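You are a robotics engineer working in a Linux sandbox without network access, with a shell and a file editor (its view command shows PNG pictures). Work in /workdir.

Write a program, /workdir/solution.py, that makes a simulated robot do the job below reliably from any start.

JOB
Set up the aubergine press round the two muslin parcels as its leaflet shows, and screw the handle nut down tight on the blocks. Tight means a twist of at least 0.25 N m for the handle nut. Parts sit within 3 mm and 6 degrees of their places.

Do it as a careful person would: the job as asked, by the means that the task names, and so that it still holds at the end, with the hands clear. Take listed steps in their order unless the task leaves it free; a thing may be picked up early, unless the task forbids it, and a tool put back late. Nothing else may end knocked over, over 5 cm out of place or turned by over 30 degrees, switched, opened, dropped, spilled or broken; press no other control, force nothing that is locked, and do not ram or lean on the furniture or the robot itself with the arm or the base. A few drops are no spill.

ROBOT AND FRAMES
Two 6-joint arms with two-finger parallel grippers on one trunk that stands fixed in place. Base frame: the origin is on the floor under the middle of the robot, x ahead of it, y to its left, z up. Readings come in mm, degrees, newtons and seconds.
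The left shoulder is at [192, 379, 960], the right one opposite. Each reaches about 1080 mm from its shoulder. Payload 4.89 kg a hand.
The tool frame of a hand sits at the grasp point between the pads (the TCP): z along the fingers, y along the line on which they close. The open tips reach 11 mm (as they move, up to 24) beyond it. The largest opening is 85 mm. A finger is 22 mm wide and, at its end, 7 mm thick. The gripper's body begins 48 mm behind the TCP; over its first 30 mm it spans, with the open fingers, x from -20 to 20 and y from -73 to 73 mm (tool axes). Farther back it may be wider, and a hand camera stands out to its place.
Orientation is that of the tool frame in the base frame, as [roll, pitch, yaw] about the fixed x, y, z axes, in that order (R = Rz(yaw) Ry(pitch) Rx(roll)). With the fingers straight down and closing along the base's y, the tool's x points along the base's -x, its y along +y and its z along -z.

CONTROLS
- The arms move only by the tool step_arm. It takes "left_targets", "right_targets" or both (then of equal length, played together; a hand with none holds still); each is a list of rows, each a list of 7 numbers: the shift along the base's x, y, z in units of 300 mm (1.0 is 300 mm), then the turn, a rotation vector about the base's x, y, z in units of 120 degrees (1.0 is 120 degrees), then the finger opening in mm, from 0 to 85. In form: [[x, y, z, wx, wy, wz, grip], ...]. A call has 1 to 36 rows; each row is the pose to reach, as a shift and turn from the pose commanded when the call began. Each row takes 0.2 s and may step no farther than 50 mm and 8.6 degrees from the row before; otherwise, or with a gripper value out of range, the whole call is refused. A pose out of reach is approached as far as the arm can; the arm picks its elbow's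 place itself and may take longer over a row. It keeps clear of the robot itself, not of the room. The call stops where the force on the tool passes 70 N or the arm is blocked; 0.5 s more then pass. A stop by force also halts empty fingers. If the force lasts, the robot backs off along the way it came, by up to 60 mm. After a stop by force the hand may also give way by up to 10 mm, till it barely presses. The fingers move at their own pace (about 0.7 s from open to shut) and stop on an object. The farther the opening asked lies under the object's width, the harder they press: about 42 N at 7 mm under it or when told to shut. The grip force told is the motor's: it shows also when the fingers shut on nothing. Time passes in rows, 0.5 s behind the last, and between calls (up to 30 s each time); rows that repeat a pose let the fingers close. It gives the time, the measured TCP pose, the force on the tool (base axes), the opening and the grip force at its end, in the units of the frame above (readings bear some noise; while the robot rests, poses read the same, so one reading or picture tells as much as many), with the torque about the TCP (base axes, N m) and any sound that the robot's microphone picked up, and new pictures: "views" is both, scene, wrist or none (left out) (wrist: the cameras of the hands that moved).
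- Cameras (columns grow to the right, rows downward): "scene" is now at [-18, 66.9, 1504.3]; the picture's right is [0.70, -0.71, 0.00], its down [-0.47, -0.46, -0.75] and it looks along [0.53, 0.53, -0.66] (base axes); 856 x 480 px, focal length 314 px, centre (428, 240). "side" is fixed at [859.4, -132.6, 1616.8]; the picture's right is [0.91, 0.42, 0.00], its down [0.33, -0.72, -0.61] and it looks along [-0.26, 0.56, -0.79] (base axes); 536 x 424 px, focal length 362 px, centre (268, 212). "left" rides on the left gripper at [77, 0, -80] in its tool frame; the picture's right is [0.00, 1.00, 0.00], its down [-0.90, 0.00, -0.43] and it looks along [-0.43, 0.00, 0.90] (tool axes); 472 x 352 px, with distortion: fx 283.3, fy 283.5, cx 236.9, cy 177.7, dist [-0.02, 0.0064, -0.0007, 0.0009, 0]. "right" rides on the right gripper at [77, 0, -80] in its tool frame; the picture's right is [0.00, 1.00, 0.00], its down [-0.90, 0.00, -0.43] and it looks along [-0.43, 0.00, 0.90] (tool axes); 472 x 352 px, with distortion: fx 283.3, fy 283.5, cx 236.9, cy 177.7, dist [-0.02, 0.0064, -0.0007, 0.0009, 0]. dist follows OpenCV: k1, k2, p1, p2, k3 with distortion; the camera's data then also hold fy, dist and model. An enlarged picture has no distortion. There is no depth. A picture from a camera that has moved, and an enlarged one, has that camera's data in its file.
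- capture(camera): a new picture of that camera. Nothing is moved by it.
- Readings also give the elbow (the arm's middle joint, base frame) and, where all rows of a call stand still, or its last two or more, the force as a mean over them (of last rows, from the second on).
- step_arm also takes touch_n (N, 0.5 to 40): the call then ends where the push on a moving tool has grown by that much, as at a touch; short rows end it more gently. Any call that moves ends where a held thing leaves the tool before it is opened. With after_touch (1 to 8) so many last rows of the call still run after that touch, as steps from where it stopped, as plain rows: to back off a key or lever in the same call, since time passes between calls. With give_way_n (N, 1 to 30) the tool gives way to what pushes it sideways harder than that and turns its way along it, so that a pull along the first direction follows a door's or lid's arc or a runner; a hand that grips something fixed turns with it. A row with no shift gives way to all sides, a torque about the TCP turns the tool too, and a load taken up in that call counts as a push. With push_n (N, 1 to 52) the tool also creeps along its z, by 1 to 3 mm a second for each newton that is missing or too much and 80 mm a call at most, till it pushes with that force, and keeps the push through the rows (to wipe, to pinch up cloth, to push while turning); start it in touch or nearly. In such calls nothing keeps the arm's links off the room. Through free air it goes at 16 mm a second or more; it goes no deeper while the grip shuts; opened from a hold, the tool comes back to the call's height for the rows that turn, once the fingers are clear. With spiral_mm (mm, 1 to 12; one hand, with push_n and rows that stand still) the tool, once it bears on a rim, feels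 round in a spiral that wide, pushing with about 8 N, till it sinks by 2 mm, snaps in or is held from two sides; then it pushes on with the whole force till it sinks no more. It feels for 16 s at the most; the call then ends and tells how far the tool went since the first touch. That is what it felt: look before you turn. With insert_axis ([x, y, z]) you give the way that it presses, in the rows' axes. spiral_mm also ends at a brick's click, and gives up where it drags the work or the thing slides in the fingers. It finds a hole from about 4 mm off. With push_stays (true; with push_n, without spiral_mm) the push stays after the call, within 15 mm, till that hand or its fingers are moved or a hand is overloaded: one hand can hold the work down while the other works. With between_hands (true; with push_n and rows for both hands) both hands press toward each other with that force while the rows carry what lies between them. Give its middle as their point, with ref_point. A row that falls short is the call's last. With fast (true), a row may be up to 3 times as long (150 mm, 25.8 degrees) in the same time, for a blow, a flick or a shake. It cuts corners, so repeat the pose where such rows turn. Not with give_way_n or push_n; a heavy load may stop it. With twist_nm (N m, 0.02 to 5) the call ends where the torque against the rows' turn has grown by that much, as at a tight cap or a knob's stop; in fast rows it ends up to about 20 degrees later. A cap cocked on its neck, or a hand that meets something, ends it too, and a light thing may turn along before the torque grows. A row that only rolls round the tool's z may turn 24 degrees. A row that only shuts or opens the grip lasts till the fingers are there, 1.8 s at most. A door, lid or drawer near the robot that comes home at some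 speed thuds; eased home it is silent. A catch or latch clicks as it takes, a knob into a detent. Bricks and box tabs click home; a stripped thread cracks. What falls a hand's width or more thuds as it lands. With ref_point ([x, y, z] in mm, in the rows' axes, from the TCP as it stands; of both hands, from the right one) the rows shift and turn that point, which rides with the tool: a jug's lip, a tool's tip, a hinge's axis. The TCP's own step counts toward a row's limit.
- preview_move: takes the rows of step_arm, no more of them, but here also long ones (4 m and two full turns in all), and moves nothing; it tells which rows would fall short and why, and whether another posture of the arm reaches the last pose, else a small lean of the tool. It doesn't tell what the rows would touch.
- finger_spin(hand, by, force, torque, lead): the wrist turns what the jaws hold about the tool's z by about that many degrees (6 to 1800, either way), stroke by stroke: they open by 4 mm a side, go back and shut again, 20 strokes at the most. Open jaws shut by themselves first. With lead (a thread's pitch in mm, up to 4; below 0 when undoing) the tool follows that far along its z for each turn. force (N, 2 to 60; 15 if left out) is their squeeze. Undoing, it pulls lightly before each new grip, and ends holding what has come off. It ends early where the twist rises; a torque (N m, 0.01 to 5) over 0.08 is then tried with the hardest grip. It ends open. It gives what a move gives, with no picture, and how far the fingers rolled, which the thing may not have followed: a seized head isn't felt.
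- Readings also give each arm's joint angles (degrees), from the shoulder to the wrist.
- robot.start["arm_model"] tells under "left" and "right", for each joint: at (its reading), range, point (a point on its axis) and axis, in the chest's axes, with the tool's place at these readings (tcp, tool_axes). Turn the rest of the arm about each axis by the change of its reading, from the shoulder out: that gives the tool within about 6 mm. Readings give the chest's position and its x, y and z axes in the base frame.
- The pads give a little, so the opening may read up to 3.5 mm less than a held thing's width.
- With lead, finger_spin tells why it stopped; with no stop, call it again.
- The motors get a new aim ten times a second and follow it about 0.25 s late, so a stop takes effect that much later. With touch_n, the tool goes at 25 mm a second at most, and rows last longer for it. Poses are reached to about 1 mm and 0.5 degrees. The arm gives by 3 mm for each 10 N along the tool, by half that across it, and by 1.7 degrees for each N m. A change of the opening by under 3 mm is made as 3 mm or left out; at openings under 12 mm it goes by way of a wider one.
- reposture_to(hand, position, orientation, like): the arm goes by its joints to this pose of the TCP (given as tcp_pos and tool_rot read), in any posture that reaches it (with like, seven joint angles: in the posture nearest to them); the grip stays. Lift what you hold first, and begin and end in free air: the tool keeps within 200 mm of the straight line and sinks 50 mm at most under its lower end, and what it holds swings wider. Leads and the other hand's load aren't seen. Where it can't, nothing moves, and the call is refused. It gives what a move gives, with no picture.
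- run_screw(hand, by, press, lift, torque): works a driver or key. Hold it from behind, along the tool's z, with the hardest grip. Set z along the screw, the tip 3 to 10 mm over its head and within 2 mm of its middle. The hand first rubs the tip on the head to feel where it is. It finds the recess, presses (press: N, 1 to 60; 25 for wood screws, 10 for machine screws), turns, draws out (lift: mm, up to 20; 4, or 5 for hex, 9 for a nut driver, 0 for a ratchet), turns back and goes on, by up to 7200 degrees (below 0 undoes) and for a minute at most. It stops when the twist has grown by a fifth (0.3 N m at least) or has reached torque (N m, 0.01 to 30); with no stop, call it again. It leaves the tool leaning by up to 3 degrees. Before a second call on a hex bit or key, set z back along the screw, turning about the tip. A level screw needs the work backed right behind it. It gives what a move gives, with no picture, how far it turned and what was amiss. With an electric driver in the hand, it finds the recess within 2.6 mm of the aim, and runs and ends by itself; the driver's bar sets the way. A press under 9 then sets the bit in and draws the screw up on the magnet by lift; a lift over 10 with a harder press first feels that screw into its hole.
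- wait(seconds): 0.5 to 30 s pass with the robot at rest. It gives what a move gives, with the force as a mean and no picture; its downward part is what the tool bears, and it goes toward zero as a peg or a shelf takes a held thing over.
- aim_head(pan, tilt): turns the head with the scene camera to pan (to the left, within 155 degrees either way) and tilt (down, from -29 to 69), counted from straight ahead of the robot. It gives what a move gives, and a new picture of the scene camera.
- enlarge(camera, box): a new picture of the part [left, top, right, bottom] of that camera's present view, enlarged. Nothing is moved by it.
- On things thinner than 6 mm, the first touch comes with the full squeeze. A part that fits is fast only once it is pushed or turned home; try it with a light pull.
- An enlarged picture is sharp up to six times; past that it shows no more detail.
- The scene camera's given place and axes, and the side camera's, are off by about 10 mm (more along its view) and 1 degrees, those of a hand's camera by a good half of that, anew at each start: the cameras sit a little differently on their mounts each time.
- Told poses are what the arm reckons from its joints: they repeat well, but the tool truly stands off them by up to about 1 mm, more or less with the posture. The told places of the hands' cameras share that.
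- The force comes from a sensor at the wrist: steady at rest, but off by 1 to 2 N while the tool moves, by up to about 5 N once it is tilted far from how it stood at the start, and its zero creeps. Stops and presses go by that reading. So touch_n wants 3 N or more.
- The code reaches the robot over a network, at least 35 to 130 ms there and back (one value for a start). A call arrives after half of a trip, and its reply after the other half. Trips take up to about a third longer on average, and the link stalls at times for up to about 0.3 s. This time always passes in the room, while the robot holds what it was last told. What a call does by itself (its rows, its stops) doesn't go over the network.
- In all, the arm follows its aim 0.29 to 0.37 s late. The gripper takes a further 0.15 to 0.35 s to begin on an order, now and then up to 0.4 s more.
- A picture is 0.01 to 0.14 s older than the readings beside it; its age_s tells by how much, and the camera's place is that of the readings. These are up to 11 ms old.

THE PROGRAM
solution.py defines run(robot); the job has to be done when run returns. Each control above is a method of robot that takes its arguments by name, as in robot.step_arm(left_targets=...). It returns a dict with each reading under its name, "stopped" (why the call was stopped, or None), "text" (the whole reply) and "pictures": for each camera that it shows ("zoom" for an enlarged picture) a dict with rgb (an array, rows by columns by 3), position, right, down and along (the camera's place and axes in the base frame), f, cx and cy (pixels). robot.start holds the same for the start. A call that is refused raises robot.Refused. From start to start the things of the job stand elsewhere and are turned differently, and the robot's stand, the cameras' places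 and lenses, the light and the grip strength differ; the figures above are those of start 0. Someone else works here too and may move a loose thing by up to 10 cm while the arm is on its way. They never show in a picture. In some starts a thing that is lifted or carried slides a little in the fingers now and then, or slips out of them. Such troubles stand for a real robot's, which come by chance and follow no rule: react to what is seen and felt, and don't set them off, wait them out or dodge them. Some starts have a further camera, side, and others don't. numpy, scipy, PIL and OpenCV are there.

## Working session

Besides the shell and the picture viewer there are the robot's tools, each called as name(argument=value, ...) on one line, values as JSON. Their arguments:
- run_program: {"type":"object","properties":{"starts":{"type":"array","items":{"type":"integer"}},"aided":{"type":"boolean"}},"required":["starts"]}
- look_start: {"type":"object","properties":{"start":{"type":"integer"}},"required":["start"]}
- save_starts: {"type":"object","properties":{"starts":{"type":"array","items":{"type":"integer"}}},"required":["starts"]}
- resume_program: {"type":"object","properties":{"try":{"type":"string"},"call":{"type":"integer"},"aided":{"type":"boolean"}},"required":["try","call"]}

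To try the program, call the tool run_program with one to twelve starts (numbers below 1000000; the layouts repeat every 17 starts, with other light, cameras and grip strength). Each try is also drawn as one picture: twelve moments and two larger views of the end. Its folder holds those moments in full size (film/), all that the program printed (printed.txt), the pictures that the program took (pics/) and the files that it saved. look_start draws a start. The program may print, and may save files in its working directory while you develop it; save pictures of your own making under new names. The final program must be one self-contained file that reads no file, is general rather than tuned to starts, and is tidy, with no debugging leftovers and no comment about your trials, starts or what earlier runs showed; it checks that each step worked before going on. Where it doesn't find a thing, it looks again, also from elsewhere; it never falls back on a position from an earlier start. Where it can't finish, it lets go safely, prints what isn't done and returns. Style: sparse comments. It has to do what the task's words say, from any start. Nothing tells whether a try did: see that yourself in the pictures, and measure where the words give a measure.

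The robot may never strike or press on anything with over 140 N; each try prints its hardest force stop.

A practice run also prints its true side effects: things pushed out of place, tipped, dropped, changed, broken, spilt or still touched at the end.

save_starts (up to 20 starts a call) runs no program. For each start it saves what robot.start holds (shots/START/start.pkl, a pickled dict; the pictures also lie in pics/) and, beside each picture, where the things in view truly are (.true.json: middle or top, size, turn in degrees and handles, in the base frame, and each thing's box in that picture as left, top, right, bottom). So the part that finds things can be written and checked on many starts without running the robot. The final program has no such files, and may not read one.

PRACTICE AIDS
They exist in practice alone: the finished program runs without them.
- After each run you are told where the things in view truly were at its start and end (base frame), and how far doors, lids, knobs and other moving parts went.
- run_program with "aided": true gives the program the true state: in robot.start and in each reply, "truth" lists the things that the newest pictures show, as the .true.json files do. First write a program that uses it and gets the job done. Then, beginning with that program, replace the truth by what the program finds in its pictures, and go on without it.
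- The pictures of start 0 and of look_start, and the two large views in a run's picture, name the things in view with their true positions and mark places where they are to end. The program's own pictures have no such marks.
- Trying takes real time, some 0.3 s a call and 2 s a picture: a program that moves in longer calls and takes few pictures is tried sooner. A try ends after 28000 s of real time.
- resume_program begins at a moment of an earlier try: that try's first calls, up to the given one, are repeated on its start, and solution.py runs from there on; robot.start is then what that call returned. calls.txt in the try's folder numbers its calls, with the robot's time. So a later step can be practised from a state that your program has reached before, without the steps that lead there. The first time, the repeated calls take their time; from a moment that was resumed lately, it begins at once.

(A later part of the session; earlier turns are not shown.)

```bash
cd /workdir; cat src/e_grasps.py
```

```text
# ---------------------------------------------------------------- parts and grasps

Grasp = namedtuple("Grasp", "pose width cost")
Plan = namedtuple("Plan", "cost arm body start grasp opening goal")
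Step = namedtuple("Step", "shape places")
Entry = namedtuple("Entry", "outward hover straight drop sag")
Part = namedtuple("Part", "count sure entry grasps clamps spare_clamps rests flips")


def pinches(tips, yaw, tilt, width, cost=0.0):
    """Both ways round to have the fingertips at a point of a part, closing along its y turned by yaw."""
    pose = shift(*tips) @ turn(z=yaw) @ turn(y=tilt) @ DOWN @ shift(z=-tip_reach(width))
    return [Grasp(pose @ turn(z=roll), width, cost + abs(tilt) / 10) for roll in (0, 180)]


def grasps_for(shape):
    """A positive tilt leans the hand toward the x that goes with the closing direction."""
    grasps = []
    for side in (-1, 1):
        if shape is STAVE:
            for tilt in (0, 10, 20, 30, 38)[side < 0:]:
                slant = side * np.radians(tilt)
                grasps += pinches((-17 * np.tan(slant), 0, 76.5 + 6 * np.sin(abs(slant))), 0, side * tilt, 12)
                grasps += pinches((-13 * np.tan(slant), 0, 84), 0, side * tilt, 12, 3)
            for height, tilt in product((72, 50), (45, 60)):
                grasps += pinches((-3 * side, 0, height), 0, side * tilt, 12, 3)
            for tilt in (0, 15)[side < 0:]:
                grasps += pinches((0, -side * tilt / 5, 76), 90, side * tilt, 32, 4)
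            for height, tilt in product((76, 62, 45), (30, 40, 50, 60)):
                back = 11 * np.cos(np.radians(tilt)) - 5
                grasps += pinches((0, side * back, height), 90, side * tilt, 32, 4 + abs(height - 62) / 20)
        elif shape is PARCEL:
            for offset, tilt in ((19, 12), (18, 20), (16, 30)):
                grasps += pinches((side * offset, 25, 25), 0, side * tilt, 34.5)
                grasps += pinches((side * (offset + 1), 25, 37), 0, side * tilt, 34.5, 3)
        elif shape is HOOP:
            for yaw in range(0, 180, 15):
                grasps += pinches(apply(turn(z=yaw), (0, side * 59, 11)), yaw, 0, 16)
            for yaw, tilt in product(range(0, 180, 30), (-40, -20, 20, 40)):
                grasps += pinches(apply(turn(z=yaw), (0, side * 59, 9 + abs(tilt) / 10)), yaw, tilt, 17, 3)
        elif shape is BOARD:
            for tilt in (0, 7, 14)[side < 0:]:
                grasps += pinches((0, 24.6, 22.5 + tilt / 10), 90, side * tilt, 12.4, tilt / 5)
            for tilt in (0, 15, 30):
                grasps += pinches((side * 17, 24.6, 13 + tilt / 6), 0, side * tilt, 12, 5)
        elif shape is BLOCK:
            for tilt in (0, 10, -10, 20, -20):
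                grasps += pinches((side * 4, 0, 14), 0, tilt, 72)
            for tilt in (35, 45, 55):
                grasps += pinches((side, 0, 13), 0, side * tilt, 72)
            for tilt in (0, 12, 24, -12, 45):
                grasps += pinches((0, side * 21, 14), 90, side * tilt, 20, 2)
        elif shape is PAN:
            for yaw in range(0, 180, 20):
                grasps += pinches(apply(turn(z=yaw), (-7 * side, 0, 127)), yaw, side * 45, 12)
        else:
            for tilt in (0, 8, 20)[side < 0:]:
                grasps += pinches((0, 0, 13 + tilt / 5), 0, side * tilt, 29.5, tilt / 4)
    return grasps


def clamps_for(shape):
    """Where a fallen part can be pinched from any side: a point, the closing direction and the width there."""
    x, y, z = np.eye(3)
    spokes = np.c_[arc(1, 12), np.zeros(12)]
    if shape is STAVE:
        return [(h * z, axis, width) for h in (-2.5, 14, 32, 50, 68, 86, 102.5) for axis, width in ((x, 32), (y, 12))]
    if shape is PARCEL:
        return [((a, 24, 26), z, 53) for a in (-20, 0, 20)] + [((a, 25.4, 16), y, 34.5) for a in (-10, 0, 10)]
    if shape is HOOP:
        return [clamp for out in spokes for clamp in
                ((65.5 * out + 5 * z, out, 3), (59 * out + 14 * z, out, 16), (64 * out + 9.5 * z, z, 19))]
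    if shape is BOARD:
        return [((0, 26.6, 4.7), y, 38), ((0, 24.6, 17), x, 64), ((0, 24.6, 13), z, 26)] + [
            clamp for side in (-1, 1) for clamp in (((17 * side, 24.6, 17), y, 12), ((31 * side, 24.6, 13), z, 26))]
    if shape is BLOCK:
        return [(12 * z, y, 72)] + [((0, a, 12), *across) for a in (-24, 0, 24) for across in ((x, 20), (z, 24))]
    if shape is PAN:
        return []
    return [(1.5 * z, out, 56) for out in spokes[:6]] + [(20 * z, y, 29.5)] + [
        ((side * a, 0, 26), (0, *out[:2]), width)
        for out in spokes[:6] for side in (-1, 1) for a, width in ((28, 10), (48, 15))]


def spare_clamps_for(shape):
    """Less firm clamps, near a part's edges, for when little of it is free."""
    _, y, z = np.eye(3)
    if shape is STAVE:
        return [((a, 0, h), y, 12) for a in (-12, 12) for h in (4, 25, 50, 75, 96)]
    if shape is PARCEL:
        return ([((a, 25, h), y, 34.5) for a in (-19, 0, 19) for h in (8, 26, 44)]
                + [((*point, 26), z, 53) for point in [*arc(36, 5, 25, 155), (-16, 13), (16, 13)]])
    if shape is BOARD:
        return ([((*point, 4.7), z, 9.5) for point in [*arc(41, 11, 20, 160), (-20, 13), (0, 13), (20, 13)]]
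                + [((a, 24.6, 21), y, 12) for a in (-27, 0, 27)])
    return []


def part(shape, count, sure, entry, falls=(), flip=None):
    """What the job needs to know of a kind of part: falls turn it onto its other sides, flip onto itself."""
    centred = shift(*-shape.middle)
    rests = [raised(fall @ centred, -Body(shape, fall @ centred).heights[0]) for fall in falls]
    flips = [] if flip is None else [inv(centred) @ flip @ centred]
    return shape, Part(count, sure, Entry(*entry), grasps_for(shape), clamps_for(shape), spare_clamps_for(shape),
                       [np.eye(4), *rests], [np.eye(4), *flips])


KIT = dict([part(PARCEL, 2, 0.42, (25, 46, 36, 0, 6)),
            part(STAVE, 8, 0.3, (12, 52, 44, 0, 9), (turn(x=90), turn(y=90)), turn(y=180)),
            part(HOOP, 1, 0.36, (0, 58, 54, 5, 3)),
            part(BOARD, 2, 0.3, (8, 50, 44, 0, 5)),
            part(BLOCK, 2, 0.45, (8, 34, 28, 0, 2.4), (turn(y=90),), turn(y=180)),
            part(NUT, 1, 0.22, (0, 44, 38, 0, 6)),
            part(PAN, 1, 1, (0, 0, 0, 0, 0))])
ROUND = (HOOP, NUT)
NUT_START, NUT_SEAT = 134.6, 123.5
HUB_GRASP = min(KIT[NUT].grasps, key=lambda grasp: grasp.cost)
RELEASE, PASS_BACK, FINGER_ROOM = 5.5, 75, 4
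# The tool in a parcel's frame, with the side of its shut fingertips low on the round wall.
PUSH = at(0, 43.4, 8, 90) @ turn(y=7) @ at(11, 0, 0, 180) @ DOWN @ shift(z=-tip_reach(0))


def leaflet_steps():
    """Each step's shape with its equally good places in the pan's frame."""
    def turns(pose, step):
        return [pose @ turn(z=yaw) for yaw in range(0, 360, step)]
    steps = [Step(PARCEL, [turn(z=yaw) @ shift(0, 0.6, PLATFORM)]) for yaw in (0, 180)]
    steps += [Step(STAVE, turns(turn(z=yaw) @ at(SLOT_RADIUS, 0, SLOT_FLOOR, 90), 180)) for yaw in range(0, 360, 45)]
    steps += [Step(HOOP, turns(shift(z=96.5), 15))]
    steps += [Step(BOARD, [at(0, 0, 77.5, yaw)]) for yaw in (0, 180)]
    steps += [Step(BLOCK, turns(shift(x, 0, 99.5), 180)) for x in (-SEAT_OFFSET, SEAT_OFFSET)]
    return steps + [Step(NUT, turns(shift(z=NUT_START), 15))]


STEPS = leaflet_steps()
HOOP_STEP = [step.shape for step in STEPS].index(HOOP)


def misfit(body, goals):
    """How far a body's middle is off the nearest of the goals, and by what angle."""
    errors = [(body.middle - apply(goal, body.shape.middle), norm(untwist(inv(goal) @ body.pose)[3:]))
              for goal in goals]
    offset, angle = min(errors, key=lambda error: norm(error[0]) + error[1])
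    return offset, lean(body.pose) if body.shape in ROUND else angle


def disorder(body, goals):
    """Over 1 where a part sits too far off its place, or nearly so; the hoop can still be slid to the middle."""
    offset, angle = misfit(body, goals)
    return max(norm(offset[:2]) / (9 if body.shape is HOOP else 2.6), abs(offset[2]) / 3, angle / 5)


def strain(arm, pose, rise):
    """A cost for a pose near the arm's limits; infinite if it, or the pose above it, is out of reach."""
    low = pose[2, 2] < -0.45 and arm.posture(pose, 16.0)
    high = low and arm.posture(raised(pose, rise), 16.0)
    if not high:
        return np.inf
    return max(0, 40 - min(low.bend, high.bend)) / 8 + max(0, abs(low.roll) - 110) / 40


def strains(arms, shape, poses):
    """The cost of holding a part at each pose, by each arm, with each grasp."""
    return np.array([[[strain(arm, pose @ grasp.pose, 60) + grasp.cost / 2 for grasp in KIT[shape].grasps]
                      for arm in arms] for pose in poses])


def twins(body):
    return [body.pose @ flip for flip in KIT[body.shape].flips]


def upright(body):
    return max(pose[2, 2] for pose in twins(body)) > 0.98


def patch(pose):
    """A name for the place of a tool's fingertips."""
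    return tuple(apply(pose, (0, 0, 20)) // 25)


def penalty(shunned, pose):
    """The cost of a grasp at a place where others have failed."""
    failures = shunned[patch(pose)]
    return 1.5 * failures if failures < 3 else np.inf


def bite(body, pose, width):
    """How much of a part lies between a tool's pads."""
    points = [(x, 0, tip_reach(width) - z) for x in range(-10, 11, 2) for z in range(30)]
    return (body.distance(apply(pose, points)) < 0).sum()


def way_up(pose):
    """The steepest way out between a tool's pads, for a rise of one mm."""
    closing = pose[:3, 1]
    return (UP - closing[2] * closing) / (1 - closing[2] ** 2)


def approach(body, pose, width):
    """The pose from which a tool comes down on a part."""
    rise = 22 + body.heights[1] - apply(pose, gripper(round(width)).corners)[:, 2].min()
    return shift(*way_up(pose) * rise) @ pose


def best_plan(arms, body, goals, obstacles, shunned):
    """The cheapest way for one arm to take a part and set it at one of the goals, or None."""
    starts, grasps, best = twins(body), KIT[body.shape].grasps, None

    @lru_cache(maxsize=None)
    def taking(start, arm, k):
        pose, width = starts[start] @ grasps[k].pose, grasps[k].width
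        free = all(arm.clearance(p, obstacles, width, 1.0) > 0 for p in (pose, approach(body, pose, width)))
        for play in (16, 12, 7, 4) if free else ():
            opening = min(85, width + play)
            room = arm.clearance(pose, obstacles, opening, 6.0)
            if room > min(2, play - 3.5):
                return room + play, opening
        return -np.inf, None

    costs = strains(arms, body.shape, starts)[:, None] + strains(arms, body.shape, goals)
    for index in np.argsort(costs, axis=None):
        start, goal, arm, k = np.unravel_index(index, costs.shape)
        cost, arm, grasp = costs.flat[index], arms[arm], grasps[k]
        if cost >= (best.cost if best else np.inf):
            break
        room, opening = taking(start, arm, k)
        cost += (22 - room) / 4 + shunned[arm, id(grasp)] + penalty(shunned, starts[start] @ grasp.pose)
        if cost < (best.cost if best else np.inf):
            room = arm.clearance(goals[goal] @ grasp.pose, obstacles, min(85, grasp.width + RELEASE - 1), 6.0)
            if room >= 0 and (best is None or cost + (6 - room) / 4 < best.cost):
                best = Plan(cost + (6 - room) / 4, arm, body, starts[start], grasp, opening, goals[goal])
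    return best


def relay_plan(arms, body, stops, goals, obstacles, shunned):
    """A plan that stands a part at one of the stops so that it can go on to a goal from there, or None."""
    if not stops or not best_plan(arms, body, twins(body), obstacles, shunned):
        return None
    costs = strains(arms, body.shape, stops)
    there, onward = (strains(arms, body.shape, poses).min(0) + costs for poses in (twins(body), goals))
    costs = there.min((1, 2)) + onward.min((1, 2))
    found = []
    for k in np.argsort(costs)[:80]:
        if costs[k] >= min([cost for cost, _ in found], default=np.inf) - 1:
            break
        first = best_plan(arms, body, [stops[k]], obstacles, shunned)
        second = first and best_plan(arms, Body(body.shape, stops[k]), goals, obstacles, Counter())
        if second:
            found.append((first.cost + second.cost, first))
    return min(found, key=lambda option: option[0])[1] if found else None


def rescues(arms, body, obstacles, shunned):
    """Plans without a goal that take a fallen part from any side, the surest first."""
    part = KIT[body.shape]
    yield from clampings(arms, body, part.clamps, range(-54, 55, 18), obstacles, shunned)
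    yield from clampings(arms, body, part.clamps + part.spare_clamps, range(-54, 55, 9), obstacles, shunned)


def clampings(arms, body, clamps, tilts, obstacles, shunned):
    options = []
    for (point, axis, width), tilt, depth in product(clamps, tilts, (12, 6, 1, -1.5, -3)):
        closing = body.pose[:3, :3] @ axis
        slope = np.degrees(np.arcsin(np.clip(closing[2], -1, 1)))
        pose = (at(*apply(body.pose, point), heading(closing) - 90) @ turn(x=slope) @ turn(y=tilt)
                @ DOWN @ shift(z=depth - tip_reach(width)))
        if abs(closing[2]) < 0.85 and bite(body, pose, width) >= 12:
            cost = lean(pose) / 25 - depth / 4 + norm(point - body.shape.middle) / 15 + penalty(shunned, pose)
            options += [(cost + strain(arm, rolled, 60), arm, rolled, width)
                        for arm in arms for rolled in (pose, pose @ turn(z=180))]
    options = [option for option in options if option[0] < np.inf]
    for cost, arm, pose, width in sorted(options, key=lambda option: option[0]):
        way = [shift(*way_up(pose) * height) @ pose for height in (0, 10, 22, 45)] + [approach(body, pose, width)]
        for opening in (width + 15, width + 7) if arm.clearance(pose, obstacles, width, 2.0) > 1 else ():
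            if all(arm.clearance(stage, [body, *obstacles], opening, 3.0) > 2 for stage in way):
                yield Plan(cost, arm, body, body.pose, Grasp(inv(body.pose) @ pose, width, 0), opening, None)
                break


def slides(body, obstacles):
    """The level moves that a part is free to make: in any direction, and along a tray's racks up to its rim."""
    def free(move):
        moved = Body(body.shape, shift(*move) @ body.pose)
        return all(moved.gap(other, 6) > least for other, least in limits)

    limits = [(other, min(body.gap(other), 0 if other.shape in TRAYS else 6) - 1.5) for other in obstacles]
    along = [side * other.pose[:2, 0] for other in obstacles if other.shape is TRAYS[0] for side in (-1, 1)]
    for way in [*arc(1, 16), *along]:
        run = next((length - 2 for length in range(2, 162, 2) if not free(way * length)), 160)
        yield from (way * length for length in {45, 90, run} if 3 < length <= min(run, 158))


def drags(arms, body, moves, obstacles):
    """For each move in turn, arms and poses that have the shut fingertips on a part's top; the best first."""
    def top(point):
        column = point + np.outer(np.arange(110), UP)
        return column[np.flatnonzero(body.distance(column) < 0).max()]

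    core = apply(body.pose, body.shape.core)
    tops = [top(core[np.argmin(norm(core[:, :2] - spot, axis=1))])
            for spot in body.middle[:2] + np.vstack([(0, 0), arc(0.55 * body.shape.radius, 6)])]
    hands = []
    for yaw, tilt, roll in product(range(0, 360, 20), (5, 20, 32, 44, 55), range(0, 360, 90)):
        attitude = turn(z=yaw) @ turn(y=tilt) @ turn(z=roll) @ DOWN
        corners = apply(attitude, gripper(0).corners)
        hands.append(shift(*-corners[corners[:, 2] < corners[:, 2].min() + 0.1].mean(0)) @ attitude)
    touches = [(arm, shift(*point) @ hand, point - body.middle) for arm, point, hand in product(arms, tops, hands)]
    touches = [(strain(arm, pose, 40) + lean(pose) / 20, arm, pose, lever) for arm, pose, lever in touches]
    touches = [touch for touch in touches if touch[0] < np.inf and touch[1].clearance(touch[2], obstacles, 0, 3.0) > 2]
    for move in moves:
        way = np.r_[move, 0] / norm(move)
        for _, arm, pose, _ in sorted(touches, key=lambda t: t[0] + abs(np.cross(way, t[3])[2]) / 8 - way @ t[3] / 20):
            if all(arm.clearance(shift(*move * share) @ pose, obstacles, 0, 3.0) > 2 for share in (1, 0.66, 0.33)):
                yield arm, pose, move


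def can_pass(shape, giving, taking):
    """Whether a part can go from one grasp to another, with each hand coming and going along its fingers."""
    part = Body(shape, np.eye(4))
    return -0.55 < giving.pose[:3, 2] @ taking.pose[:3, 2] < 0.5 and all(
        Body(gripper(round(min(85, moving.width + play))), moving.pose @ shift(z=-back)).gap(other, 6.0) > room
        for back in (0, 15, 35) for moving, still, play in ((taking, giving, 13), (giving, taking, 8))
        for other, room in ((Body(gripper(round(still.width)), still.pose), 4), (part, 1.5)))


def meeting(shape, hands, spots, obstacles):
    """A part's pose at one of the spots at which both arms reach it with their grasps, or None."""
    left, right = (grasp.pose[:3, 2] for arm, grasp in sorted(hands, key=lambda hand: -hand[0].side))
    across, up = (right - left) / norm(right - left), -(left + right) / norm(left + right)
    attitude = np.eye(4)
    attitude[:3, :3] = np.cross(across, up), across, up
    poses = [at(*spot, yaw) @ attitude @ shift(*-shape.middle) for spot in spots for yaw in (0, 25, -25)]
    costs = [sum(strain(arm, pose @ grasp.pose, 0) for arm, grasp in hands) + pose[2, 3] / 100 for pose in poses]
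    for k in np.argsort(costs)[:np.isfinite(costs).sum()]:
        if min(map(Body(shape, poses[k]).gap, obstacles)) > 29 and all(
                arm.clearance(poses[k] @ grasp.pose @ shift(z=-back), obstacles, grasp.width) > 20
                for arm, grasp in hands for back in (0, PASS_BACK)):
            return poses[k]
    return None


def passing_plans(arms, body, goals, spots, obstacles, shunned):
    """One arm's plan to take a fallen part and the other's to take it over and set it at a goal, or None."""
    shape, grasps = body.shape, KIT[body.shape].grasps
    if len(arms) < 2 or not goals:
        return None
    costs = strains(arms, shape, goals)

    @lru_cache(maxsize=None)
    def goal_for(arm, k):
        opening = min(85, grasps[k].width + RELEASE)
        return next((goals[j] for j in np.argsort(costs[:, arm, k]) if costs[j, arm, k] < 6
                     and arms[arm].clearance(goals[j] @ grasps[k].pose, obstacles, opening, 6.0) >= 0), None)

    for first in islice(rescues(arms, body, obstacles, shunned), 80):
        other = 1 - arms.index(first.arm)
        for k in np.argsort(costs[:, other].min(0)):
            taker, grasp, goal = arms[other], grasps[k], goal_for(other, k)
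            firm = not (shape is BOARD and grasp.pose[0, 1] ** 2 > 0.5)
            if firm and goal is not None and can_pass(shape, first.grasp, grasp):
                pose = meeting(shape, [(first.arm, first.grasp), (taker, grasp)], spots, obstacles)
                if pose is not None:
                    return first, Plan(0, taker, body, pose, grasp, min(85, grasp.width + 13), goal)
    return None
```

```bash
cd /workdir; cat src/d_arm.py; cat dev/rec.py dev/hook_drop.py dev/lg.sh dev/res.sh dev/build.sh
```

```text
# ---------------------------------------------------------------- arms

UPPER_ARM, FOREARM, WRIST_SIDE, WRIST_LINK, HAND_LENGTH = 425.0, 392.0, 134.0, 100.0, 242.0
Posture = namedtuple("Posture", "swing bend roll links")


def spin_and_tilt(pose):
    """Splits a tool's orientation into a spin about the vertical and a tilt from it."""
    axis = np.cross(-UP, pose[:3, 2])
    tilt = axis / max(norm(axis), 1e-9) * np.degrees(np.arctan2(norm(axis), -pose[2, 2]))
    return heading((turn(*-tilt) @ pose @ DOWN)[:, 0]), tilt


def detours(start, target, low):
    """Simple ways to a target, the lowest first: straight, over what lies between and, to stay low, round it."""
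    yield [target]
    offsets = sorted([(0, 0), *arc(45, 8), *arc(100, 12)], key=lambda p: norm(p) + norm((target - start)[:2, 3] + p))
    for rise in (0, 25, 50, 80, 110, 135, 160) if low else (0, 35, 70, 110, 160):
        first, last = (raised(p, max(start[2, 3], target[2, 3]) + rise - p[2, 3]) for p in (start, target))
        for lift, offset in product(([], [first]), offsets) if low else [([first], (0, 0))]:
            yield [*lift, shift(*offset) @ last, target]


class Arm:
    def __init__(self, robot, name):
        self.robot, self.name = robot, name
        self.side = 1 if name == "left" else -1
        self.shoulder = np.add(robot.start["chest position"], robot.start["arm_model"][name]["point"][0])
        self.mount, self.cast, self.calibrated = np.eye(4), (-12, 10), False
        self.load, self.slid, self.offset = None, 0.0, np.zeros(3)
        self.blocked, self.neighbour, self.table = [], [], None
        self.read(robot.start)
        self.opening = min(85.0, self.width)

    def read(self, reply):
        self.pose = shift(*(self.offset + reply[self.name + "_tcp_pos"]))
        self.pose[:3, :3] = Rotation.from_euler("xyz", reply[self.name + "_tool_rot"], degrees=True).as_matrix()
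        self.force = np.array(reply[self.name + "_force"])  #dev
        self.torque = np.array(reply[self.name + "_torque"])
        self.width = reply[self.name + "_gripper_width"]
        self.squeeze = reply[self.name + "_gripper_force"]
        self.stopped = reply["stopped"]

    def posture(self, pose, bend=20.0):
        """The elbow-up posture for a tool pose, or None if it is out of reach."""
        along = pose[:3, 2]
        wrist = pose[:3, 3] - HAND_LENGTH * along
        out = wrist - self.shoulder
        if norm(out[:2]) < 330:
            return None
        swing = np.radians(heading(out)) + self.side * np.arcsin(WRIST_SIDE / norm(out[:2]))
        ahead, beside = np.array([np.cos(swing), np.sin(swing), 0]), np.array([-np.sin(swing), np.cos(swing), 0])
        link = np.cross(along, beside)
        link /= norm(link)
        far, high = (out - WRIST_LINK * link) @ ahead, (out - WRIST_LINK * link)[2]
        span = np.hypot(far, high)
        cosine = (span ** 2 - UPPER_ARM ** 2 - FOREARM ** 2) / (2 * UPPER_ARM * FOREARM)
        roll = np.degrees(np.arctan2(np.cross(pose[:3, 0], link) @ along, -link @ pose[:3, 0]))
        if not -0.85 < cosine < np.cos(np.radians(bend)) or abs(roll) > 185 - bend:
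            return None
        rise = np.arctan2(high, far) + np.arccos((UPPER_ARM + FOREARM * cosine) / span)
        elbow = self.shoulder + UPPER_ARM * (np.cos(rise) * ahead + np.sin(rise) * UP)
        joint = wrist - WRIST_LINK * link
        forearm = joint + self.side * 127 * beside
        links = [wrist, joint, (joint + forearm) / 2, forearm, *(forearm + t * (elbow - forearm) for t in (0.25, 0.5))]
        return Posture(np.degrees(swing), np.degrees(np.arccos(cosine)), roll, np.array(links))

    def between(self, a, b, length=45.0, angle=8.0):
        """Poses from a to b, turning the way that the wrist's range allows."""
        (spin_a, tilt_a), (spin_b, tilt_b) = spin_and_tilt(a), spin_and_tilt(b)
        spin = wrap(spin_b - spin_a)
        ends = [self.posture(pose, 5.0) for pose in (a, b)]
        if all(ends):
            rough = ends[1].swing - ends[1].roll - ends[0].swing + ends[0].roll
            spin = rough + wrap(spin - rough)
        count = max(1, int(np.ceil(max(norm((b - a)[:3, 3]) / length, (abs(spin) + norm(tilt_b - tilt_a)) / angle))))
        return [shift(*(a[:3, 3] + t * (b - a)[:3, 3])) @ turn(*(tilt_a + t * (tilt_b - tilt_a)))
                @ turn(z=spin_a + t * spin) @ DOWN for t in np.arange(1, count + 1) / count]

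    def play(self, poses, opening=None, **options):
        """Runs through the poses, a row each, until the end or a stop."""
        self.opening = self.opening if opening is None else float(np.clip(opening, 0, 85))
        poses = list(poses)
        while poses:
            rows = []
            for pose in poses[:36]:
                rotation = Rotation.from_matrix(pose[:3, :3] @ self.pose[:3, :3].T).as_rotvec(degrees=True)
                if rows and norm(rotation) > 170:
                    break
                rows.append([*(pose - self.pose)[:3, 3] / 300, *rotation / 120, self.opening])
            self.read(self.robot.step_arm(**{self.name + "_targets": rows}, **options))
            if self.stopped or norm((poses[len(rows) - 1] - self.pose)[:3, 3]) > 25:
                return False
            del poses[:len(rows)]
        return True

    def move(self, *targets, opening=None, length=45.0, rest=1, **options):
        poses = [self.pose]
        for target in targets:
            poses += self.between(poses[-1], target, length)
        return self.play(poses[1:] + poses[-1:] * rest, opening, **options)

    def lower(self, target, straight, slow=5.0, touch=6.0, way=UP):
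        """Goes to the target, in a straight line from that height and slowly at the end; stops at a touch."""
        height = min(straight, self.pose[2, 3] - target[2, 3])
        above, near = (shift(*way * h) @ target for h in (height, min(slow, height)))
        self.play(self.between(self.pose, above, 5.0, 2.0) + [above] + self.between(above, near, 5.0)
                  + self.between(near, target, 1.8) + [target], touch_n=touch)

    def feel_in(self):
        """Searches in a spiral for the seat of what the hand holds."""
        rows = [[0] * 6 + [self.opening]] * 2
        self.read(self.robot.step_arm(**{self.name + "_targets": rows}, push_n=8, spiral_mm=3, insert_axis=[0, 0, -1]))

    def rise(self, height):
        self.move(raised(self.pose, min(height, 15)), raised(self.pose, height), length=18)

    def roll(self, angle, step=22.5, **options):
        """Turns the tool about its own axis; clockwise is positive for a hand that points down."""
        count = int(np.ceil(abs(angle) / step))
        rows = [[0, 0, 0, *self.pose[:3, 2] * angle * (k + 1) / count / 120, self.opening] for k in range(count)]
        self.read(self.robot.step_arm(**{self.name + "_targets": rows}, **options))
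        return not self.stopped

    def grip(self, opening):
        self.play([self.pose] * 3, opening)

    @property
    def held(self):
        return Body(self.load.shape, self.pose @ self.load.pose)

    @property
    def bulk(self):
        """The hand and what it holds, as obstacles for the other one."""
        return [Body(gripper(round(self.width)), self.pose)] + ([self.held] if self.load else [])

    @property
    def gripping(self):
        return self.squeeze > 5 and self.width > self.opening + (2 if self.opening else 0.8)

    def look(self, points=None):
        """A view from the hand's camera, enlarged to fit the points."""
        if points is None:
            picture = self.robot.capture(camera=self.name)["pictures"][self.name]
        else:
            local = apply(inv(self.pose @ CAMERA @ self.mount), points)
            pixels = local[:, :2] / np.maximum(local[:, 2:], 1) * HAND_FOCAL + HAND_PICTURE / 2
            low, high = np.clip(pixels.min(0) - 12, 0, HAND_PICTURE), np.clip(pixels.max(0) + 12, 0, HAND_PICTURE)
            half = HAND_PICTURE / 2 * np.clip(((high - low) / HAND_PICTURE).max(), 0.22, 0.98)
            middle = np.clip((low + high) / 2, half, HAND_PICTURE - half)
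            corners = np.r_[middle - half, middle + half].tolist()
            picture = self.robot.enlarge(camera=self.name, box=corners)["pictures"]["zoom"]
        view = View(picture, self.mount, self.width, self.cast)
        self.offset += (view.tool - self.pose)[:3, 3]
        self.pose = view.tool
        return view

    def clearance(self, pose, obstacles, opening=None, limit=30.0):
        """The free space round the hand, the wrist and the forearm; negative where they would hit or fall short."""
        posture = self.posture(pose, 12.0)
        if posture is None:
            return -100.0
        hand = Body(gripper(round(self.opening if opening is None else opening)), pose)
        gaps = [limit, apply(pose, hand.shape.corners)[:, 2].min() + 3 - TABLE, posture.links[:, 2].min() - 70 - TABLE]
        for body in [*obstacles, *self.neighbour]:
            gaps += [hand.gap(body, limit), body.distance(posture.links).min() - 70]
        return min(gaps)

    def viewpoints(self, target, distance, obstacles, aim=(0, 0)):
        """All free tool poses that have the target at that distance, aim degrees off the picture's middle."""
        poses = []
        for yaw, pitch in product(range(0, 360, 20), (-40, -25, -10, 5, 20, 35)):
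            attitude = turn(z=yaw) @ turn(y=pitch) @ DOWN
            sight = apply(attitude @ CAMERA @ turn(*aim), (0, 0, distance))
            pose = shift(*(target - sight)) @ attitude
            high = apply(pose, gripper(85).corners)[:, 2].min() > TABLE + 135
            if high and self.posture(pose, 28.0) and self.clearance(pose, obstacles, 85) >= 25:
                poses.append(pose)
        return [pose for pose in poses if all(norm((pose - spot)[:3, 3]) > 90 for spot in self.blocked)]

    def route(self, target, obstacles):
        """Waypoints of a free way to the target; a load goes low and keeps away from the table's edge."""
        def room(pose, sags=(0, 16)):
            gap = self.clearance(pose, obstacles, limit=16.0)
            for sag in sags if self.load else ():
                load = Body(self.load.shape, raised(pose @ self.load.pose, -sag))
                gap = min([gap, load.heights[0] - TABLE - 20] + [load.gap(body, 16.0) for body in obstacles])
            return gap

        def needed(pose):
            return min([15.0] + [slack + 0.1 * norm((pose - end)[:3, 3]) for end, slack in ends])

        def free(*stops):
            poses = [p for a, b in zip(stops, stops[1:]) for p in self.between(a, b, 15.0, 6.0)]
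            return all(room(p) >= needed(p) for first in (0, 2, 1, 3) for p in poses[::-1][first::4])

        def inland(pose):
            return apply(inv(self.table) @ pose @ self.load.pose, self.load.shape.middle)[1] if self.load else 0

        if room(target, (0,)) < -1:
            raise Trouble(f"the {self.name} arm has no room at its goal")
        ends = [(end, room(end) - 3) for end in (self.pose, target)]
        least = min(inland(self.pose), inland(target), 140 - FRONT)
        for way in detours(self.pose, target, self.load is not None):
            if min(map(inland, way)) >= least and free(self.pose, *way):
                return way
        trees, random = ([[self.pose]], [[target]]), np.random.default_rng(0)
        for k in range(900):
            own, other = trees[k % 2], trees[1 - k % 2]
            way = own[random.integers(len(own))]
            turning = self.between(way[-1], other[0][0])
            pose = (turning[random.integers(len(turning))] if random.random() < 0.5 else way[-1]).copy()
            pose[:3, 3] = way[-1][:3, 3] + random.uniform((-90, -80, 0), (60, 80, 70)) * random.choice((0.4, 1))
            if inland(pose) >= least - k / 4 and free(way[-1], pose):
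                own.append([*way, pose])
                rest = min(other, key=lambda w: norm((w[-1] - pose)[:3, 3]))
                if free(pose, rest[-1]):
                    way = (own[-1] + rest[::-1])[::1 - 2 * (k % 2)]
                    for i in range(len(way) - 2, 0, -1):
                        if free(way[i - 1], way[i + 1]):
                            del way[i]
                    return way[1:]
        raise Trouble(f"the {self.name} arm has no free way")

    def travel(self, target, obstacles, opening=None):
        self.move(*np.repeat(self.route(target, obstacles), 2, axis=0), opening=opening)
        if self.stopped or norm((self.pose - target)[:3, 3]) > 6:
            self.blocked.append(target)
            raise Trouble(f"the {self.name} arm didn't arrive ({self.stopped})")


import pickle, time as _time
from PIL import Image
class Rec:
    """Dev wrapper: records pictures."""
    def __init__(s,r): s.r=r; s.Refused=r.Refused; s.start=r.start; s.pics=[]; s.tag=''; s.last=r.start; s.n=0; s.logs=[]; s.k=0; s.calls=[]; s.t0=_time.time()
    def __getattr__(s,k):
        f=getattr(s.r,k)
        def g(**kw):
            s.n+=1
            if _time.time()-s.t0>CAP: raise TimeoutError('dev cap')
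            o=f(**kw)
            if 'left_tcp_pos' in o: s.last=o
            s.calls.append((s.n,k,kw,{a:b for a,b in o.items() if a not in('pictures','truth')}))
            if o.get('truth'): s.truth=o['truth']
            if o.get('stopped') and 'as much as was asked' not in o['stopped']: log('  STOP',o['stopped'][:150])
            if k not in('capture','enlarge'):
                snd=[l for l in o['text'].split('\n') if 'sound' in l.lower() or 'heard' in l.lower()]
                if snd: log('  SOUND',*snd)
            else:
                c=kw['camera']; s.pics.append(dict(pic=list(o['pictures'].values())[0],cam=c,tag=s.tag,n=s.n,wide=k=='capture' and c in HANDS,truth=o.get('truth'),w=s.last.get(c+'_gripper_width')))
            return o
        return g
    def save(s,**extra):
        pickle.dump(dict(pics=s.pics,logs=s.logs,calls=s.calls,**extra),open('rec.pkl','wb'))
np.set_printoptions(precision=2,suppress=True,linewidth=200)
def pl(b): return '%s(%.1f,%.1f,%.1f|%.1f lean %.1f)'%(b.shape.name,*b.middle,heading(b.pose[:,0]),lean(b.pose))
SH={s.name:s for s in (PAN,ROOM,LEAFLET,STAVE,HOOP,PARCEL,BOARD,BLOCK,NUT)}
def pk(b): return b and (b.shape.name,b.pose.copy())
def unpk(t): return t and Body(SH[t[0]],t[1])
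def draw(v,bodies,k=1,col=(0,255,0)):
    im=cv2.resize(v.rgb.astype(np.uint8),None,fx=k,fy=k,interpolation=cv2.INTER_CUBIC)
    for b in bodies:
        e=moved_edges(b.pose,b.shape.edges); e=e[facing(e,v.pose[:3,3])[0]]
        e=e[v.shows(e[:,:3],[o for o in bodies if o.shape is not LEAFLET])]
        for u in (v.project(e[:,:3])[0]+.5)*k-.5: cv2.circle(im,(int(u[0]*16),int(u[1]*16)),9,col,-1,cv2.LINE_AA,4)
    return im
REC=None
def log(tag,*a,view=None,bodies=()):
    o=[pl(x) if isinstance(x,Body) else '%.2f'%x if isinstance(x,(float,np.floating)) else x[:24] if isinstance(x,str) and x.startswith('stopped in row') and tag!='  STOP' else x for x in a]
    with open('log.txt','a') as f: print('%4d %4.0fs'%(REC.n,REC.last['time']),tag,*o,file=f)
    if view is not None:
        REC.logs.append(dict(tag=tag,n=REC.n,pic=len(REC.pics)-1,bodies=[pk(b) for b in bodies]))
        Image.fromarray(draw(view,bodies)).save('v%04d_%s.jpg'%(REC.n,tag.split()[0]),quality=92)
def checkpoint(J):
    pickle.dump(dict(n=REC.n,start={x:REC.start[x] for x in REC.start if x!='truth'},pan=pk(J.pan),fixtures=[pk(b) for b in J.fixtures],loose=[pk(b) for b in J.loose],built={k:pk(b) for k,b in J.built.items()},
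        arms=[(a.mount,a.cast,a.calibrated,a.opening) for a in J.arms],st={a:getattr(J,a) for a in('frame','surveyed','refuted','doubts')},homes=[pk(b) for b in J.homes],trays={TRAYS.index(k):b.pose for k,b in J.trays.items()},
        views=[(p['pic'],p['cam'],p['w']) for p in REC.pics if p.get('wide')][-9:]),open('ck%04d.pkl'%REC.n,'wb'))
    log('=== ck',len(J.built))
    if len(J.built)>=STOP: raise StopIteration
def restore(robot,path):
    global REC
    D=pickle.load(open(path,'rb'))
    REC=Rec(robot); REC.start=D['start']; REC.n=D['n']; J=Job(REC); REC.last=D['start']
    J.pan=unpk(D['pan']); J.fixtures=[unpk(b) for b in D.get('fixtures') or [D['leaflet']]]; J.loose=[unpk(b) for b in D['loose']]; J.built={k:unpk(b) for k,b in D['built'].items()}
    J.__dict__.update(D['st']); J.homes=[unpk(b) for b in D.get('homes') or [t for t in D['loose'] if t[0]!='stave']]
    r=REC.wait(seconds=0.5)
    for a,t in zip(J.arms,D['arms']): a.mount,a.cast,a.calibrated,a.opening=t; a.read(r)
    A={a.name:a for a in J.arms}
    J.views=[View(p,A[c].mount,w,A[c].cast) for p,c,w in D['views']]
    REC.pics=[dict(pic=p,cam=c,w=w,wide=True,n=0,tag='',truth=None) for p,c,w in D['views']]
    J.trays={TRAYS[k]:Body(TRAYS[k],p) for k,p in D.get('trays',{}).items()}
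    if J.views and not J.trays: J.find_trays(J.views)
    if J.frame is not None:
        for a,o in zip(J.arms,J.arms[::-1]): o.neighbour=[Body(PARKED_ARM,J.parking(a))]; o.table=J.frame
    return J
def judge(T):
    p=[t for t in T if 'pan' in t['name']]
    if not p: return 'no pan'
    P=at(*p[0]['centre'][:2],TABLE,p[0]['yaw'])@shift(0,8.5,0); o={}
    S=[t['centre'][:2] for t in T if 'stave' in t['name'] and norm(t['centre'][:2]-P[:2,3])<58]
    if len(S)==8: P[:2,3]=np.mean(S,0)
    N={'muslin parcel':(PARCEL,(0,25.7,26)),'basket stave':(STAVE,(0,0,50)),'steel hoop':(HOOP,(0,0,8.7)),'half board':(BOARD,(0,26.6,13)),'pressing block':(BLOCK,(0,0,12)),'handle nut':(NUT,(0,0,18.25))}
    for t in T:
        if t['name'] in N:
            sh,c=N[t['name']]; G=[P@g for s in STEPS if s.shape is sh for g in s.places]
            if sh is PARCEL: G=[g@shift(0,-.6,0) for g in G]
            if sh is NUT: G=[P@shift(z=NUT_SEAT)]
            d=min(norm(apply(g,c)-t['centre']) for g in G)
            a=0 if sh in ROUND else min(abs(wrap(heading(g[:,0])-t['yaw'],sh.period)) for g in G if norm(apply(g,c)-t['centre'])<d+.1)
            o.setdefault(sh.name[:6],[]).append('%.1f/%.0f'%(d,max(a,min(t['tilt'],180-t['tilt']))))
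    return '; '.join('%s x%d %.1f/%d'%(k,len(v),max(float(x.split('/')[0]) for x in v),max(int(x.split('/')[1]) for x in v)) for k,v in o.items())
def drive(J):
    import traceback
    try:
        t=J.work()
        try:
            a=min(J.ready,key=lambda a:norm((a.pose-J.pan.pose)[:3,3])); a.rise(60); REC.truth=None; v=a.look(apply(J.pan.pose,prism(arc(100),0,150))); log('end',view=v,bodies=[J.pan,*J.built.values()])
            if REC.truth: print(judge(REC.truth)); log('JUDGE',judge(REC.truth))
        except Exception as e: print('judge',repr(e))
        J.finish()
        print('tight' if J.tight else 'NOT DONE %s'%t,J.faults(),len(J.built),'t=%.0f'%REC.last['time'],[l.split('TROUBLE')[1].strip()[:44] for l in open('log.txt') if 'TROUBLE' in l])
    except StopIteration: print('reached',len(J.built),[l.split('TROUBLE')[1].strip()[:44] for l in open('log.txt') if 'TROUBLE' in l])
    except Exception: print(traceback.format_exc()[-900:])
    finally: REC.save(arms={a.name:(a.mount,a.cast) for a in J.arms})
def run(robot):
    global REC
    if RESUME: return drive(restore(robot,RESUME))
    REC=Rec(robot); drive(Job(REC))
RESUME=None; CAP=3300; STOP=99

# practice only: lets parts fall to exercise the recovery
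_travel=Arm.travel
RND=None; DROPPED=Counter()
def travel(self,target,obstacles,opening=None):
    global RND
    RND=RND or np.random.default_rng(int(abs(REC.start['left_tcp_pos'][0])*10+REC.start['pictures']['scene']['f']*100)+SEED)
    sh=self.load and self.load.shape
    if sh and DROPPED[sh]<QUOTA.get(sh,0) and RND.random()<CHANCE.get(sh,.6):
        DROPPED[sh]+=1
        poses=[self.pose]
        for t in self.route(target,obstacles): poses+=self.between(poses[-1],t)
        poses+=poses[-1:]*5; i=int(RND.uniform(0,1)**(.25 if sh in(BOARD,BLOCK,NUT,HOOP) else .7)*(len(poses)-5)); o=self.opening
        self.play(poses[:max(i-1,1)]); self.play(poses[max(i-1,1):i+5],min(85,self.width+8)); self.grip(o)
        log('DROP',sh.name,i,len(poses)-5,self.held)
        raise Trouble('forced drop')
    _travel(self,target,obstacles,opening)
Arm.travel=travel
SEED=7
QUOTA={PARCEL:1,STAVE:1,HOOP:1,BOARD:1,BLOCK:1,NUT:1}; CAP=4200
CHANCE={STAVE:.25,PARCEL:.3}
#!/bin/bash
# lg.sh RUN [from] [to] [extra pattern]
awk -v a=${2:-0} -v b=${3:-99999} '$1>=a && $1<=b' /workdir/runs/$1/log.txt | grep -E "TROUBLE|DROP|draw|SLID|examine|gone|WRONG|review|RELAY|JUDGE${4:+|$4}" | sed -E 's/ lean / L/g; s/\.[0-9]([,|])/\1/g; s/ +/ /g' | cut -c1-150
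#!/bin/bash
# res.sh RUN CALL [hook]: build a solution that resumes from a checkpoint
cd /workdir/dev; (cat rec.py $3; echo "RESUME='/workdir/runs/$1/ck$(printf %04d $2).pkl'") > t_all.py; ./build.sh dev/t_all.py; ls /workdir/runs/$1/ck$(printf %04d $2).pkl
#!/bin/bash
# build.sh [extra test file]
cd /workdir; cat src/[a-y]_*.py > dev/sol.py; cat dev/sol.py $1 > solution.py
```

```bash
cd /workdir/dev; ./lg.sh 051_start59 0 99999 'rescue|found|skew' | head -150
```

```text
 41 101s found stave(850,177,795|89.3 L0.0) 2.44
 41 101s found stave(762,243,795|49.8 L0.0) 2.35
 41 101s found stave(921,57,795|90.1 L0.0) 2.28
 41 101s found hoop(720,108,754|0.0 L0.0) 2.26
 41 101s found stave(717,241,795|179.3 L0.0) 2.24
 41 101s found stave(883,238,795|125.4 L0.0) 2.16
 41 101s found stave(881,134,795|26.8 L0.0) 2.15
 41 101s found stave(943,245,795|80.8 L0.0) 2.07
 41 101s found stave(989,225,790|72.1 L0.0) 2.03
 41 101s found half board(825,-306,758|-69.2 L0.0) 2.39
 41 101s found half board(825,-450,758|-87.2 L0.0) 2.26
 41 101s found block(717,-304,757|92.6 L0.0) 1.97
 41 101s found parcel(891,-330,771|-87.4 L0.0) 1.91
 41 101s found parcel(896,-447,771|-87.1 L0.0) 1.88
 41 101s found block(702,-389,757|93.4 L0.0) 1.86
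 41 101s found handle nut(742,-473,763|99.7 L0.0) 1.67
 164 373s DROP stave 7 9 stave(818,-160,854|46.6 L0.1)
 164 373s TROUBLE forced drop
 180 402s review 7 8
 186 426s examine stave(876,-286,751|67.1 L90.0) 0.82 stave(876,-284,753|-114.2 L87.2) 0.94 0.80
 186 426s found stave(876,-284,753|-114.2 L87.2) 2.04
 191 444s TROUBLE the stave isn't where it was
 208 474s examine stave(876,-283,751|66.0 L90.0) 0.76 stave(876,-282,753|65.8 L87.1) 0.94 0.79
 208 474s found stave(876,-282,753|65.8 L87.1) 2.42
 208 474s plan 7 stave(876,-282,753|65.8 L87.1) right 50.00 32 48 12.21 RELAY [ 638.42 -114.31]
 232 551s review 7 8
 238 576s examine stave(637,-113,790|179.0 L0.0) 0.85 stave(638,-113,788|178.7 L0.1) 0.89 0.76
 238 576s found stave(638,-113,788|178.7 L0.1) 2.54
 252 611s plan 8 stave(989,225,790|72.1 L0.0) left 15.00 32 48 6.90 RELAY [638.54 -73.82]
 280 678s plan 9 stave(943,245,795|80.8 L0.0) left 15.00 32 48 5.50 RELAY [638.3 -74.28]
 318 760s DROP hoop 8 10 hoop(770,-113,908|31.4 L0.2)
 318 760s TROUBLE forced drop
 334 788s review 10 5
 342 818s examine hoop(744,65,754|0.0 L0.0) 0.49 hoop(744,64,757|100.4 L3.6) 0.96 0.85
 342 818s found hoop(744,64,757|100.4 L3.6) 1.26
 342 818s rescue hoop(744,64,757|100.4 L3.6) -1.00 left 18.00 16 31 PASS True [ 675.46 -236.94 861.57] 60.27 17 [ 770.27 -114.41 841.51]
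 354 858s hold [ 2.17 -1.02 0.62 0.02 1.41 0.02] 0.59 15.50 [2.6 1.5] 0.65 0.46 SLID
 373 900s skew [0.58 0.52] 0.42
 373 900s TROUBLE a hoop seems to sit wrong
 390 932s skew [0.57 0.52] 0.44
 390 932s review 10 5
 396 958s examine hoop(767,-121,852|57.5 L8.5) 0.97 hoop(767,-121,852|57.5 L8.5) 0.97 0.87
 396 958s found hoop(767,-121,852|56.9 L8.5) 2.40
 402 979s TROUBLE the hoop isn't where it was
 419 1011s review 11 5
 422 1032s draw hoop(767,-121,847|3.5 L2.1) [2.96 6.71] right 5.00 [ 0.19 -0.39 13.74] [0.1 0.3 1.4] stopped in row 11 (right
 423 1033s drawn [ 3.49 6.71 13.24] [ 0.5 -0.9 6.4] None
 436 1060s skew [-2.96 -6.71] 0.36
 436 1060s review 11 5
 439 1082s draw hoop(766,-121,847|2.4 L3.4) [3.57 6.28] right 5.00 [ 0.19 0.03 10.8 ] [-0.2 1.1 1.1] stopped in row 11 (right
 440 1083s drawn [3.89 6.63 9.8 ] [ 0.9 -0.3 5.2] None
 453 1110s skew [-3.56 -6.29] 0.42
 453 1110s review 10 6
 462 1134s hold [-0.19 -2.3 0.31 -5.67 1.55 -0.02] 0.64 17.50 [-0. 6.] 0.62 0.44 SLID
 469 1145s skew [0.54 1.09] 0.95
 484 1177s skew [0.68 1.07] 0.94
 494 1195s DROP half board 6 10 half board(804,-112,879|-88.4 L0.2)
 494 1195s TROUBLE forced drop
 510 1224s skew [0.63 1.15] 0.92
 510 1224s review 12 3
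 516 1252s examine half board(812,-257,753|-84.9 L0.0) 0.52 half board(811,-255,763|-89.9 L13.3) 0.85 0.66
 516 1252s found half board(811,-255,763|-89.9 L13.3) 1.47
 516 1252s TROUBLE the right arm has no room at its goal
 520 1266s TROUBLE the right arm has no room at its goal
 524 1271s TROUBLE the right arm has no room at its goal
 528 1276s plan 12 half board(811,-255,763|-89.9 L13.3) right 0.00 12 28 5.00 RELAY [700.07 112.25]
 554 1333s skew [0.1 1.22] 0.99
 565 1359s DROP block 28 30 block(771,-140,885|-88.5 L0.2)
 565 1359s TROUBLE forced drop
 581 1389s skew [0.61 1.1 ] 0.93
 581 1389s review 13 2
 587 1410s examine block(743,-188,777|94.4 L5.7) 0.77 block(743,-187,777|94.2 L2.2) 0.92 0.77
 587 1410s found block(743,-187,777|94.2 L2.2) 1.53
 602 1444s skew [0.46 0.57] 0.96
 623 1477s TROUBLE the block doesn't go into its place
 644 1520s skew [0.46 0.57] 0.30
 644 1520s review 13 2
 644 1520s gone block(899,-194,752|60.0 L0.0)
 650 1541s examine block(898,-198,752|60.6 L0.0) 0.96 block(898,-198,750|60.7 L1.3) 0.99 0.86
 650 1541s found block(898,-198,751|60.5 L0.0) 1.51
 656 1557s examine block(653,-310,757|2.2 L0.0) 0.41 block(638,-334,785|4.0 L24.2) 0.54 0.29
 662 1573s examine block(655,-360,757|2.9 L0.0) 0.28 block(642,-388,769|2.5 L10.9) 0.50 0.31
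 668 1600s examine block(658,-302,766|-165.0 L46.8) 0.29 block(637,-330,781|6.8 L52.4) 0.49 0.26
 675 1622s examine block(700,56,753|-0.7 L10.1) 0.39 block(701,54,751|-0.5 L10.5) 0.42 0.30
 688 1654s skew [0.47 0.57] 0.36
 688 1654s review 13 2
 694 1685s examine block(684,-308,752|-173.5 L74.7) 0.37 block(683,-309,748|122.1 L83.1) 0.47 0.38
 700 1701s examine block(685,-312,756|-175.7 L16.8) 0.31 block(692,-298,797|-87.5 L83.6) 0.40 0.32
 748 1888s examine block(686,-493,752|-151.5 L86.2) 0.35 block(709,-511,766|-18.9 L76.8) 0.48 0.28
 757 1917s TROUBLE the right arm didn't arrive (None)
 774 1953s TROUBLE the right arm didn't arrive (None)
 792 1994s TROUBLE the right arm didn't arrive (None)
 809 2029s TROUBLE the right arm didn't arrive (None)
 827 2071s TROUBLE the right arm didn't arrive (None)
 844 2102s TROUBLE the right arm didn't arrive (None)
 862 2140s TROUBLE the right arm didn't arrive (None)
 880 2177s TROUBLE the right arm didn't arrive (None)
 909 2224s TROUBLE the block doesn't go into its place
 930 2269s skew [0.46 0.57] 0.32
 930 2269s review 13 2
 930 2269s gone block(775,-326,757|150.0 L0.0)
 936 2291s examine block(763,-321,757|149.9 L0.0) 0.98 block(763,-319,754|149.9 L0.5) 0.98 0.86
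 936 2291s found block(763,-319,756|149.9 L0.0) 1.53
 942 2306s examine block(906,-298,757|1.4 L0.0) 0.28 block(918,-300,755|3.3 L64.9) 0.56 0.39
 948 2323s examine block(656,-358,755|6.5 L90.0) 0.27 block(650,-348,767|2.1 L18.1) 0.49 0.33
 954 2350s examine block(838,-296,760|178.2 L20.7) 0.25 block(828,-278,755|-87.5 L27.1) 0.40 0.21
 961 2372s examine block(703,48,761|179.9 L41.0) 0.37 block(734,21,771|89.9 L77.8) 0.51 0.26
 970 2398s TROUBLE the right arm didn't arrive (None)
 988 2440s TROUBLE the left arm didn't arrive (None)
1007 2483s TROUBLE the right arm didn't arrive (None)
1026 2529s TROUBLE the left arm didn't arrive (None)
1044 2572s TROUBLE the right arm didn't arrive (None)
1061 2604s TROUBLE the right arm didn't arrive (None)
1079 2648s TROUBLE the left arm didn't arrive (None)
1096 2685s TROUBLE the left arm didn't arrive (None)
1115 2729s TROUBLE the left arm didn't arrive (None)
1133 2768s TROUBLE the right arm didn't arrive (None)
1151 2804s hold [-1.98 0.07 -0.36 0.01 5.94 -0.08] 0.95 71.90 [1.27 6. ] 0.85 0.61 SLID
1162 2815s TROUBLE the block doesn't go into its place
1184 2861s examine block(832,-312,757|59.7 L0.0) 0.90 block(832,-312,754|59.6 L0.4) 0.93 0.76
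1184 2861s found block(831,-312,756|59.5 L0.0) 1.90
1196 2900s skew [0.46 0.57] 0.34
1196 2900s review 13 2
1202 2932s examine block(654,-324,796|91.8 L80.2) 0.21 block(650,-316,761|26.0 L72.6) 0.51 0.31
1208 2948s examine block(913,-300,762|-176.6 L31.2) 0.35 block(920,-300,758|2.6 L15.4) 0.57 0.36
1216 2971s TROUBLE the right arm didn't arrive (None)
1234 3009s TROUBLE the right arm didn't arrive (None)
1251 3049s TROUBLE the right arm didn't arrive (None)
```

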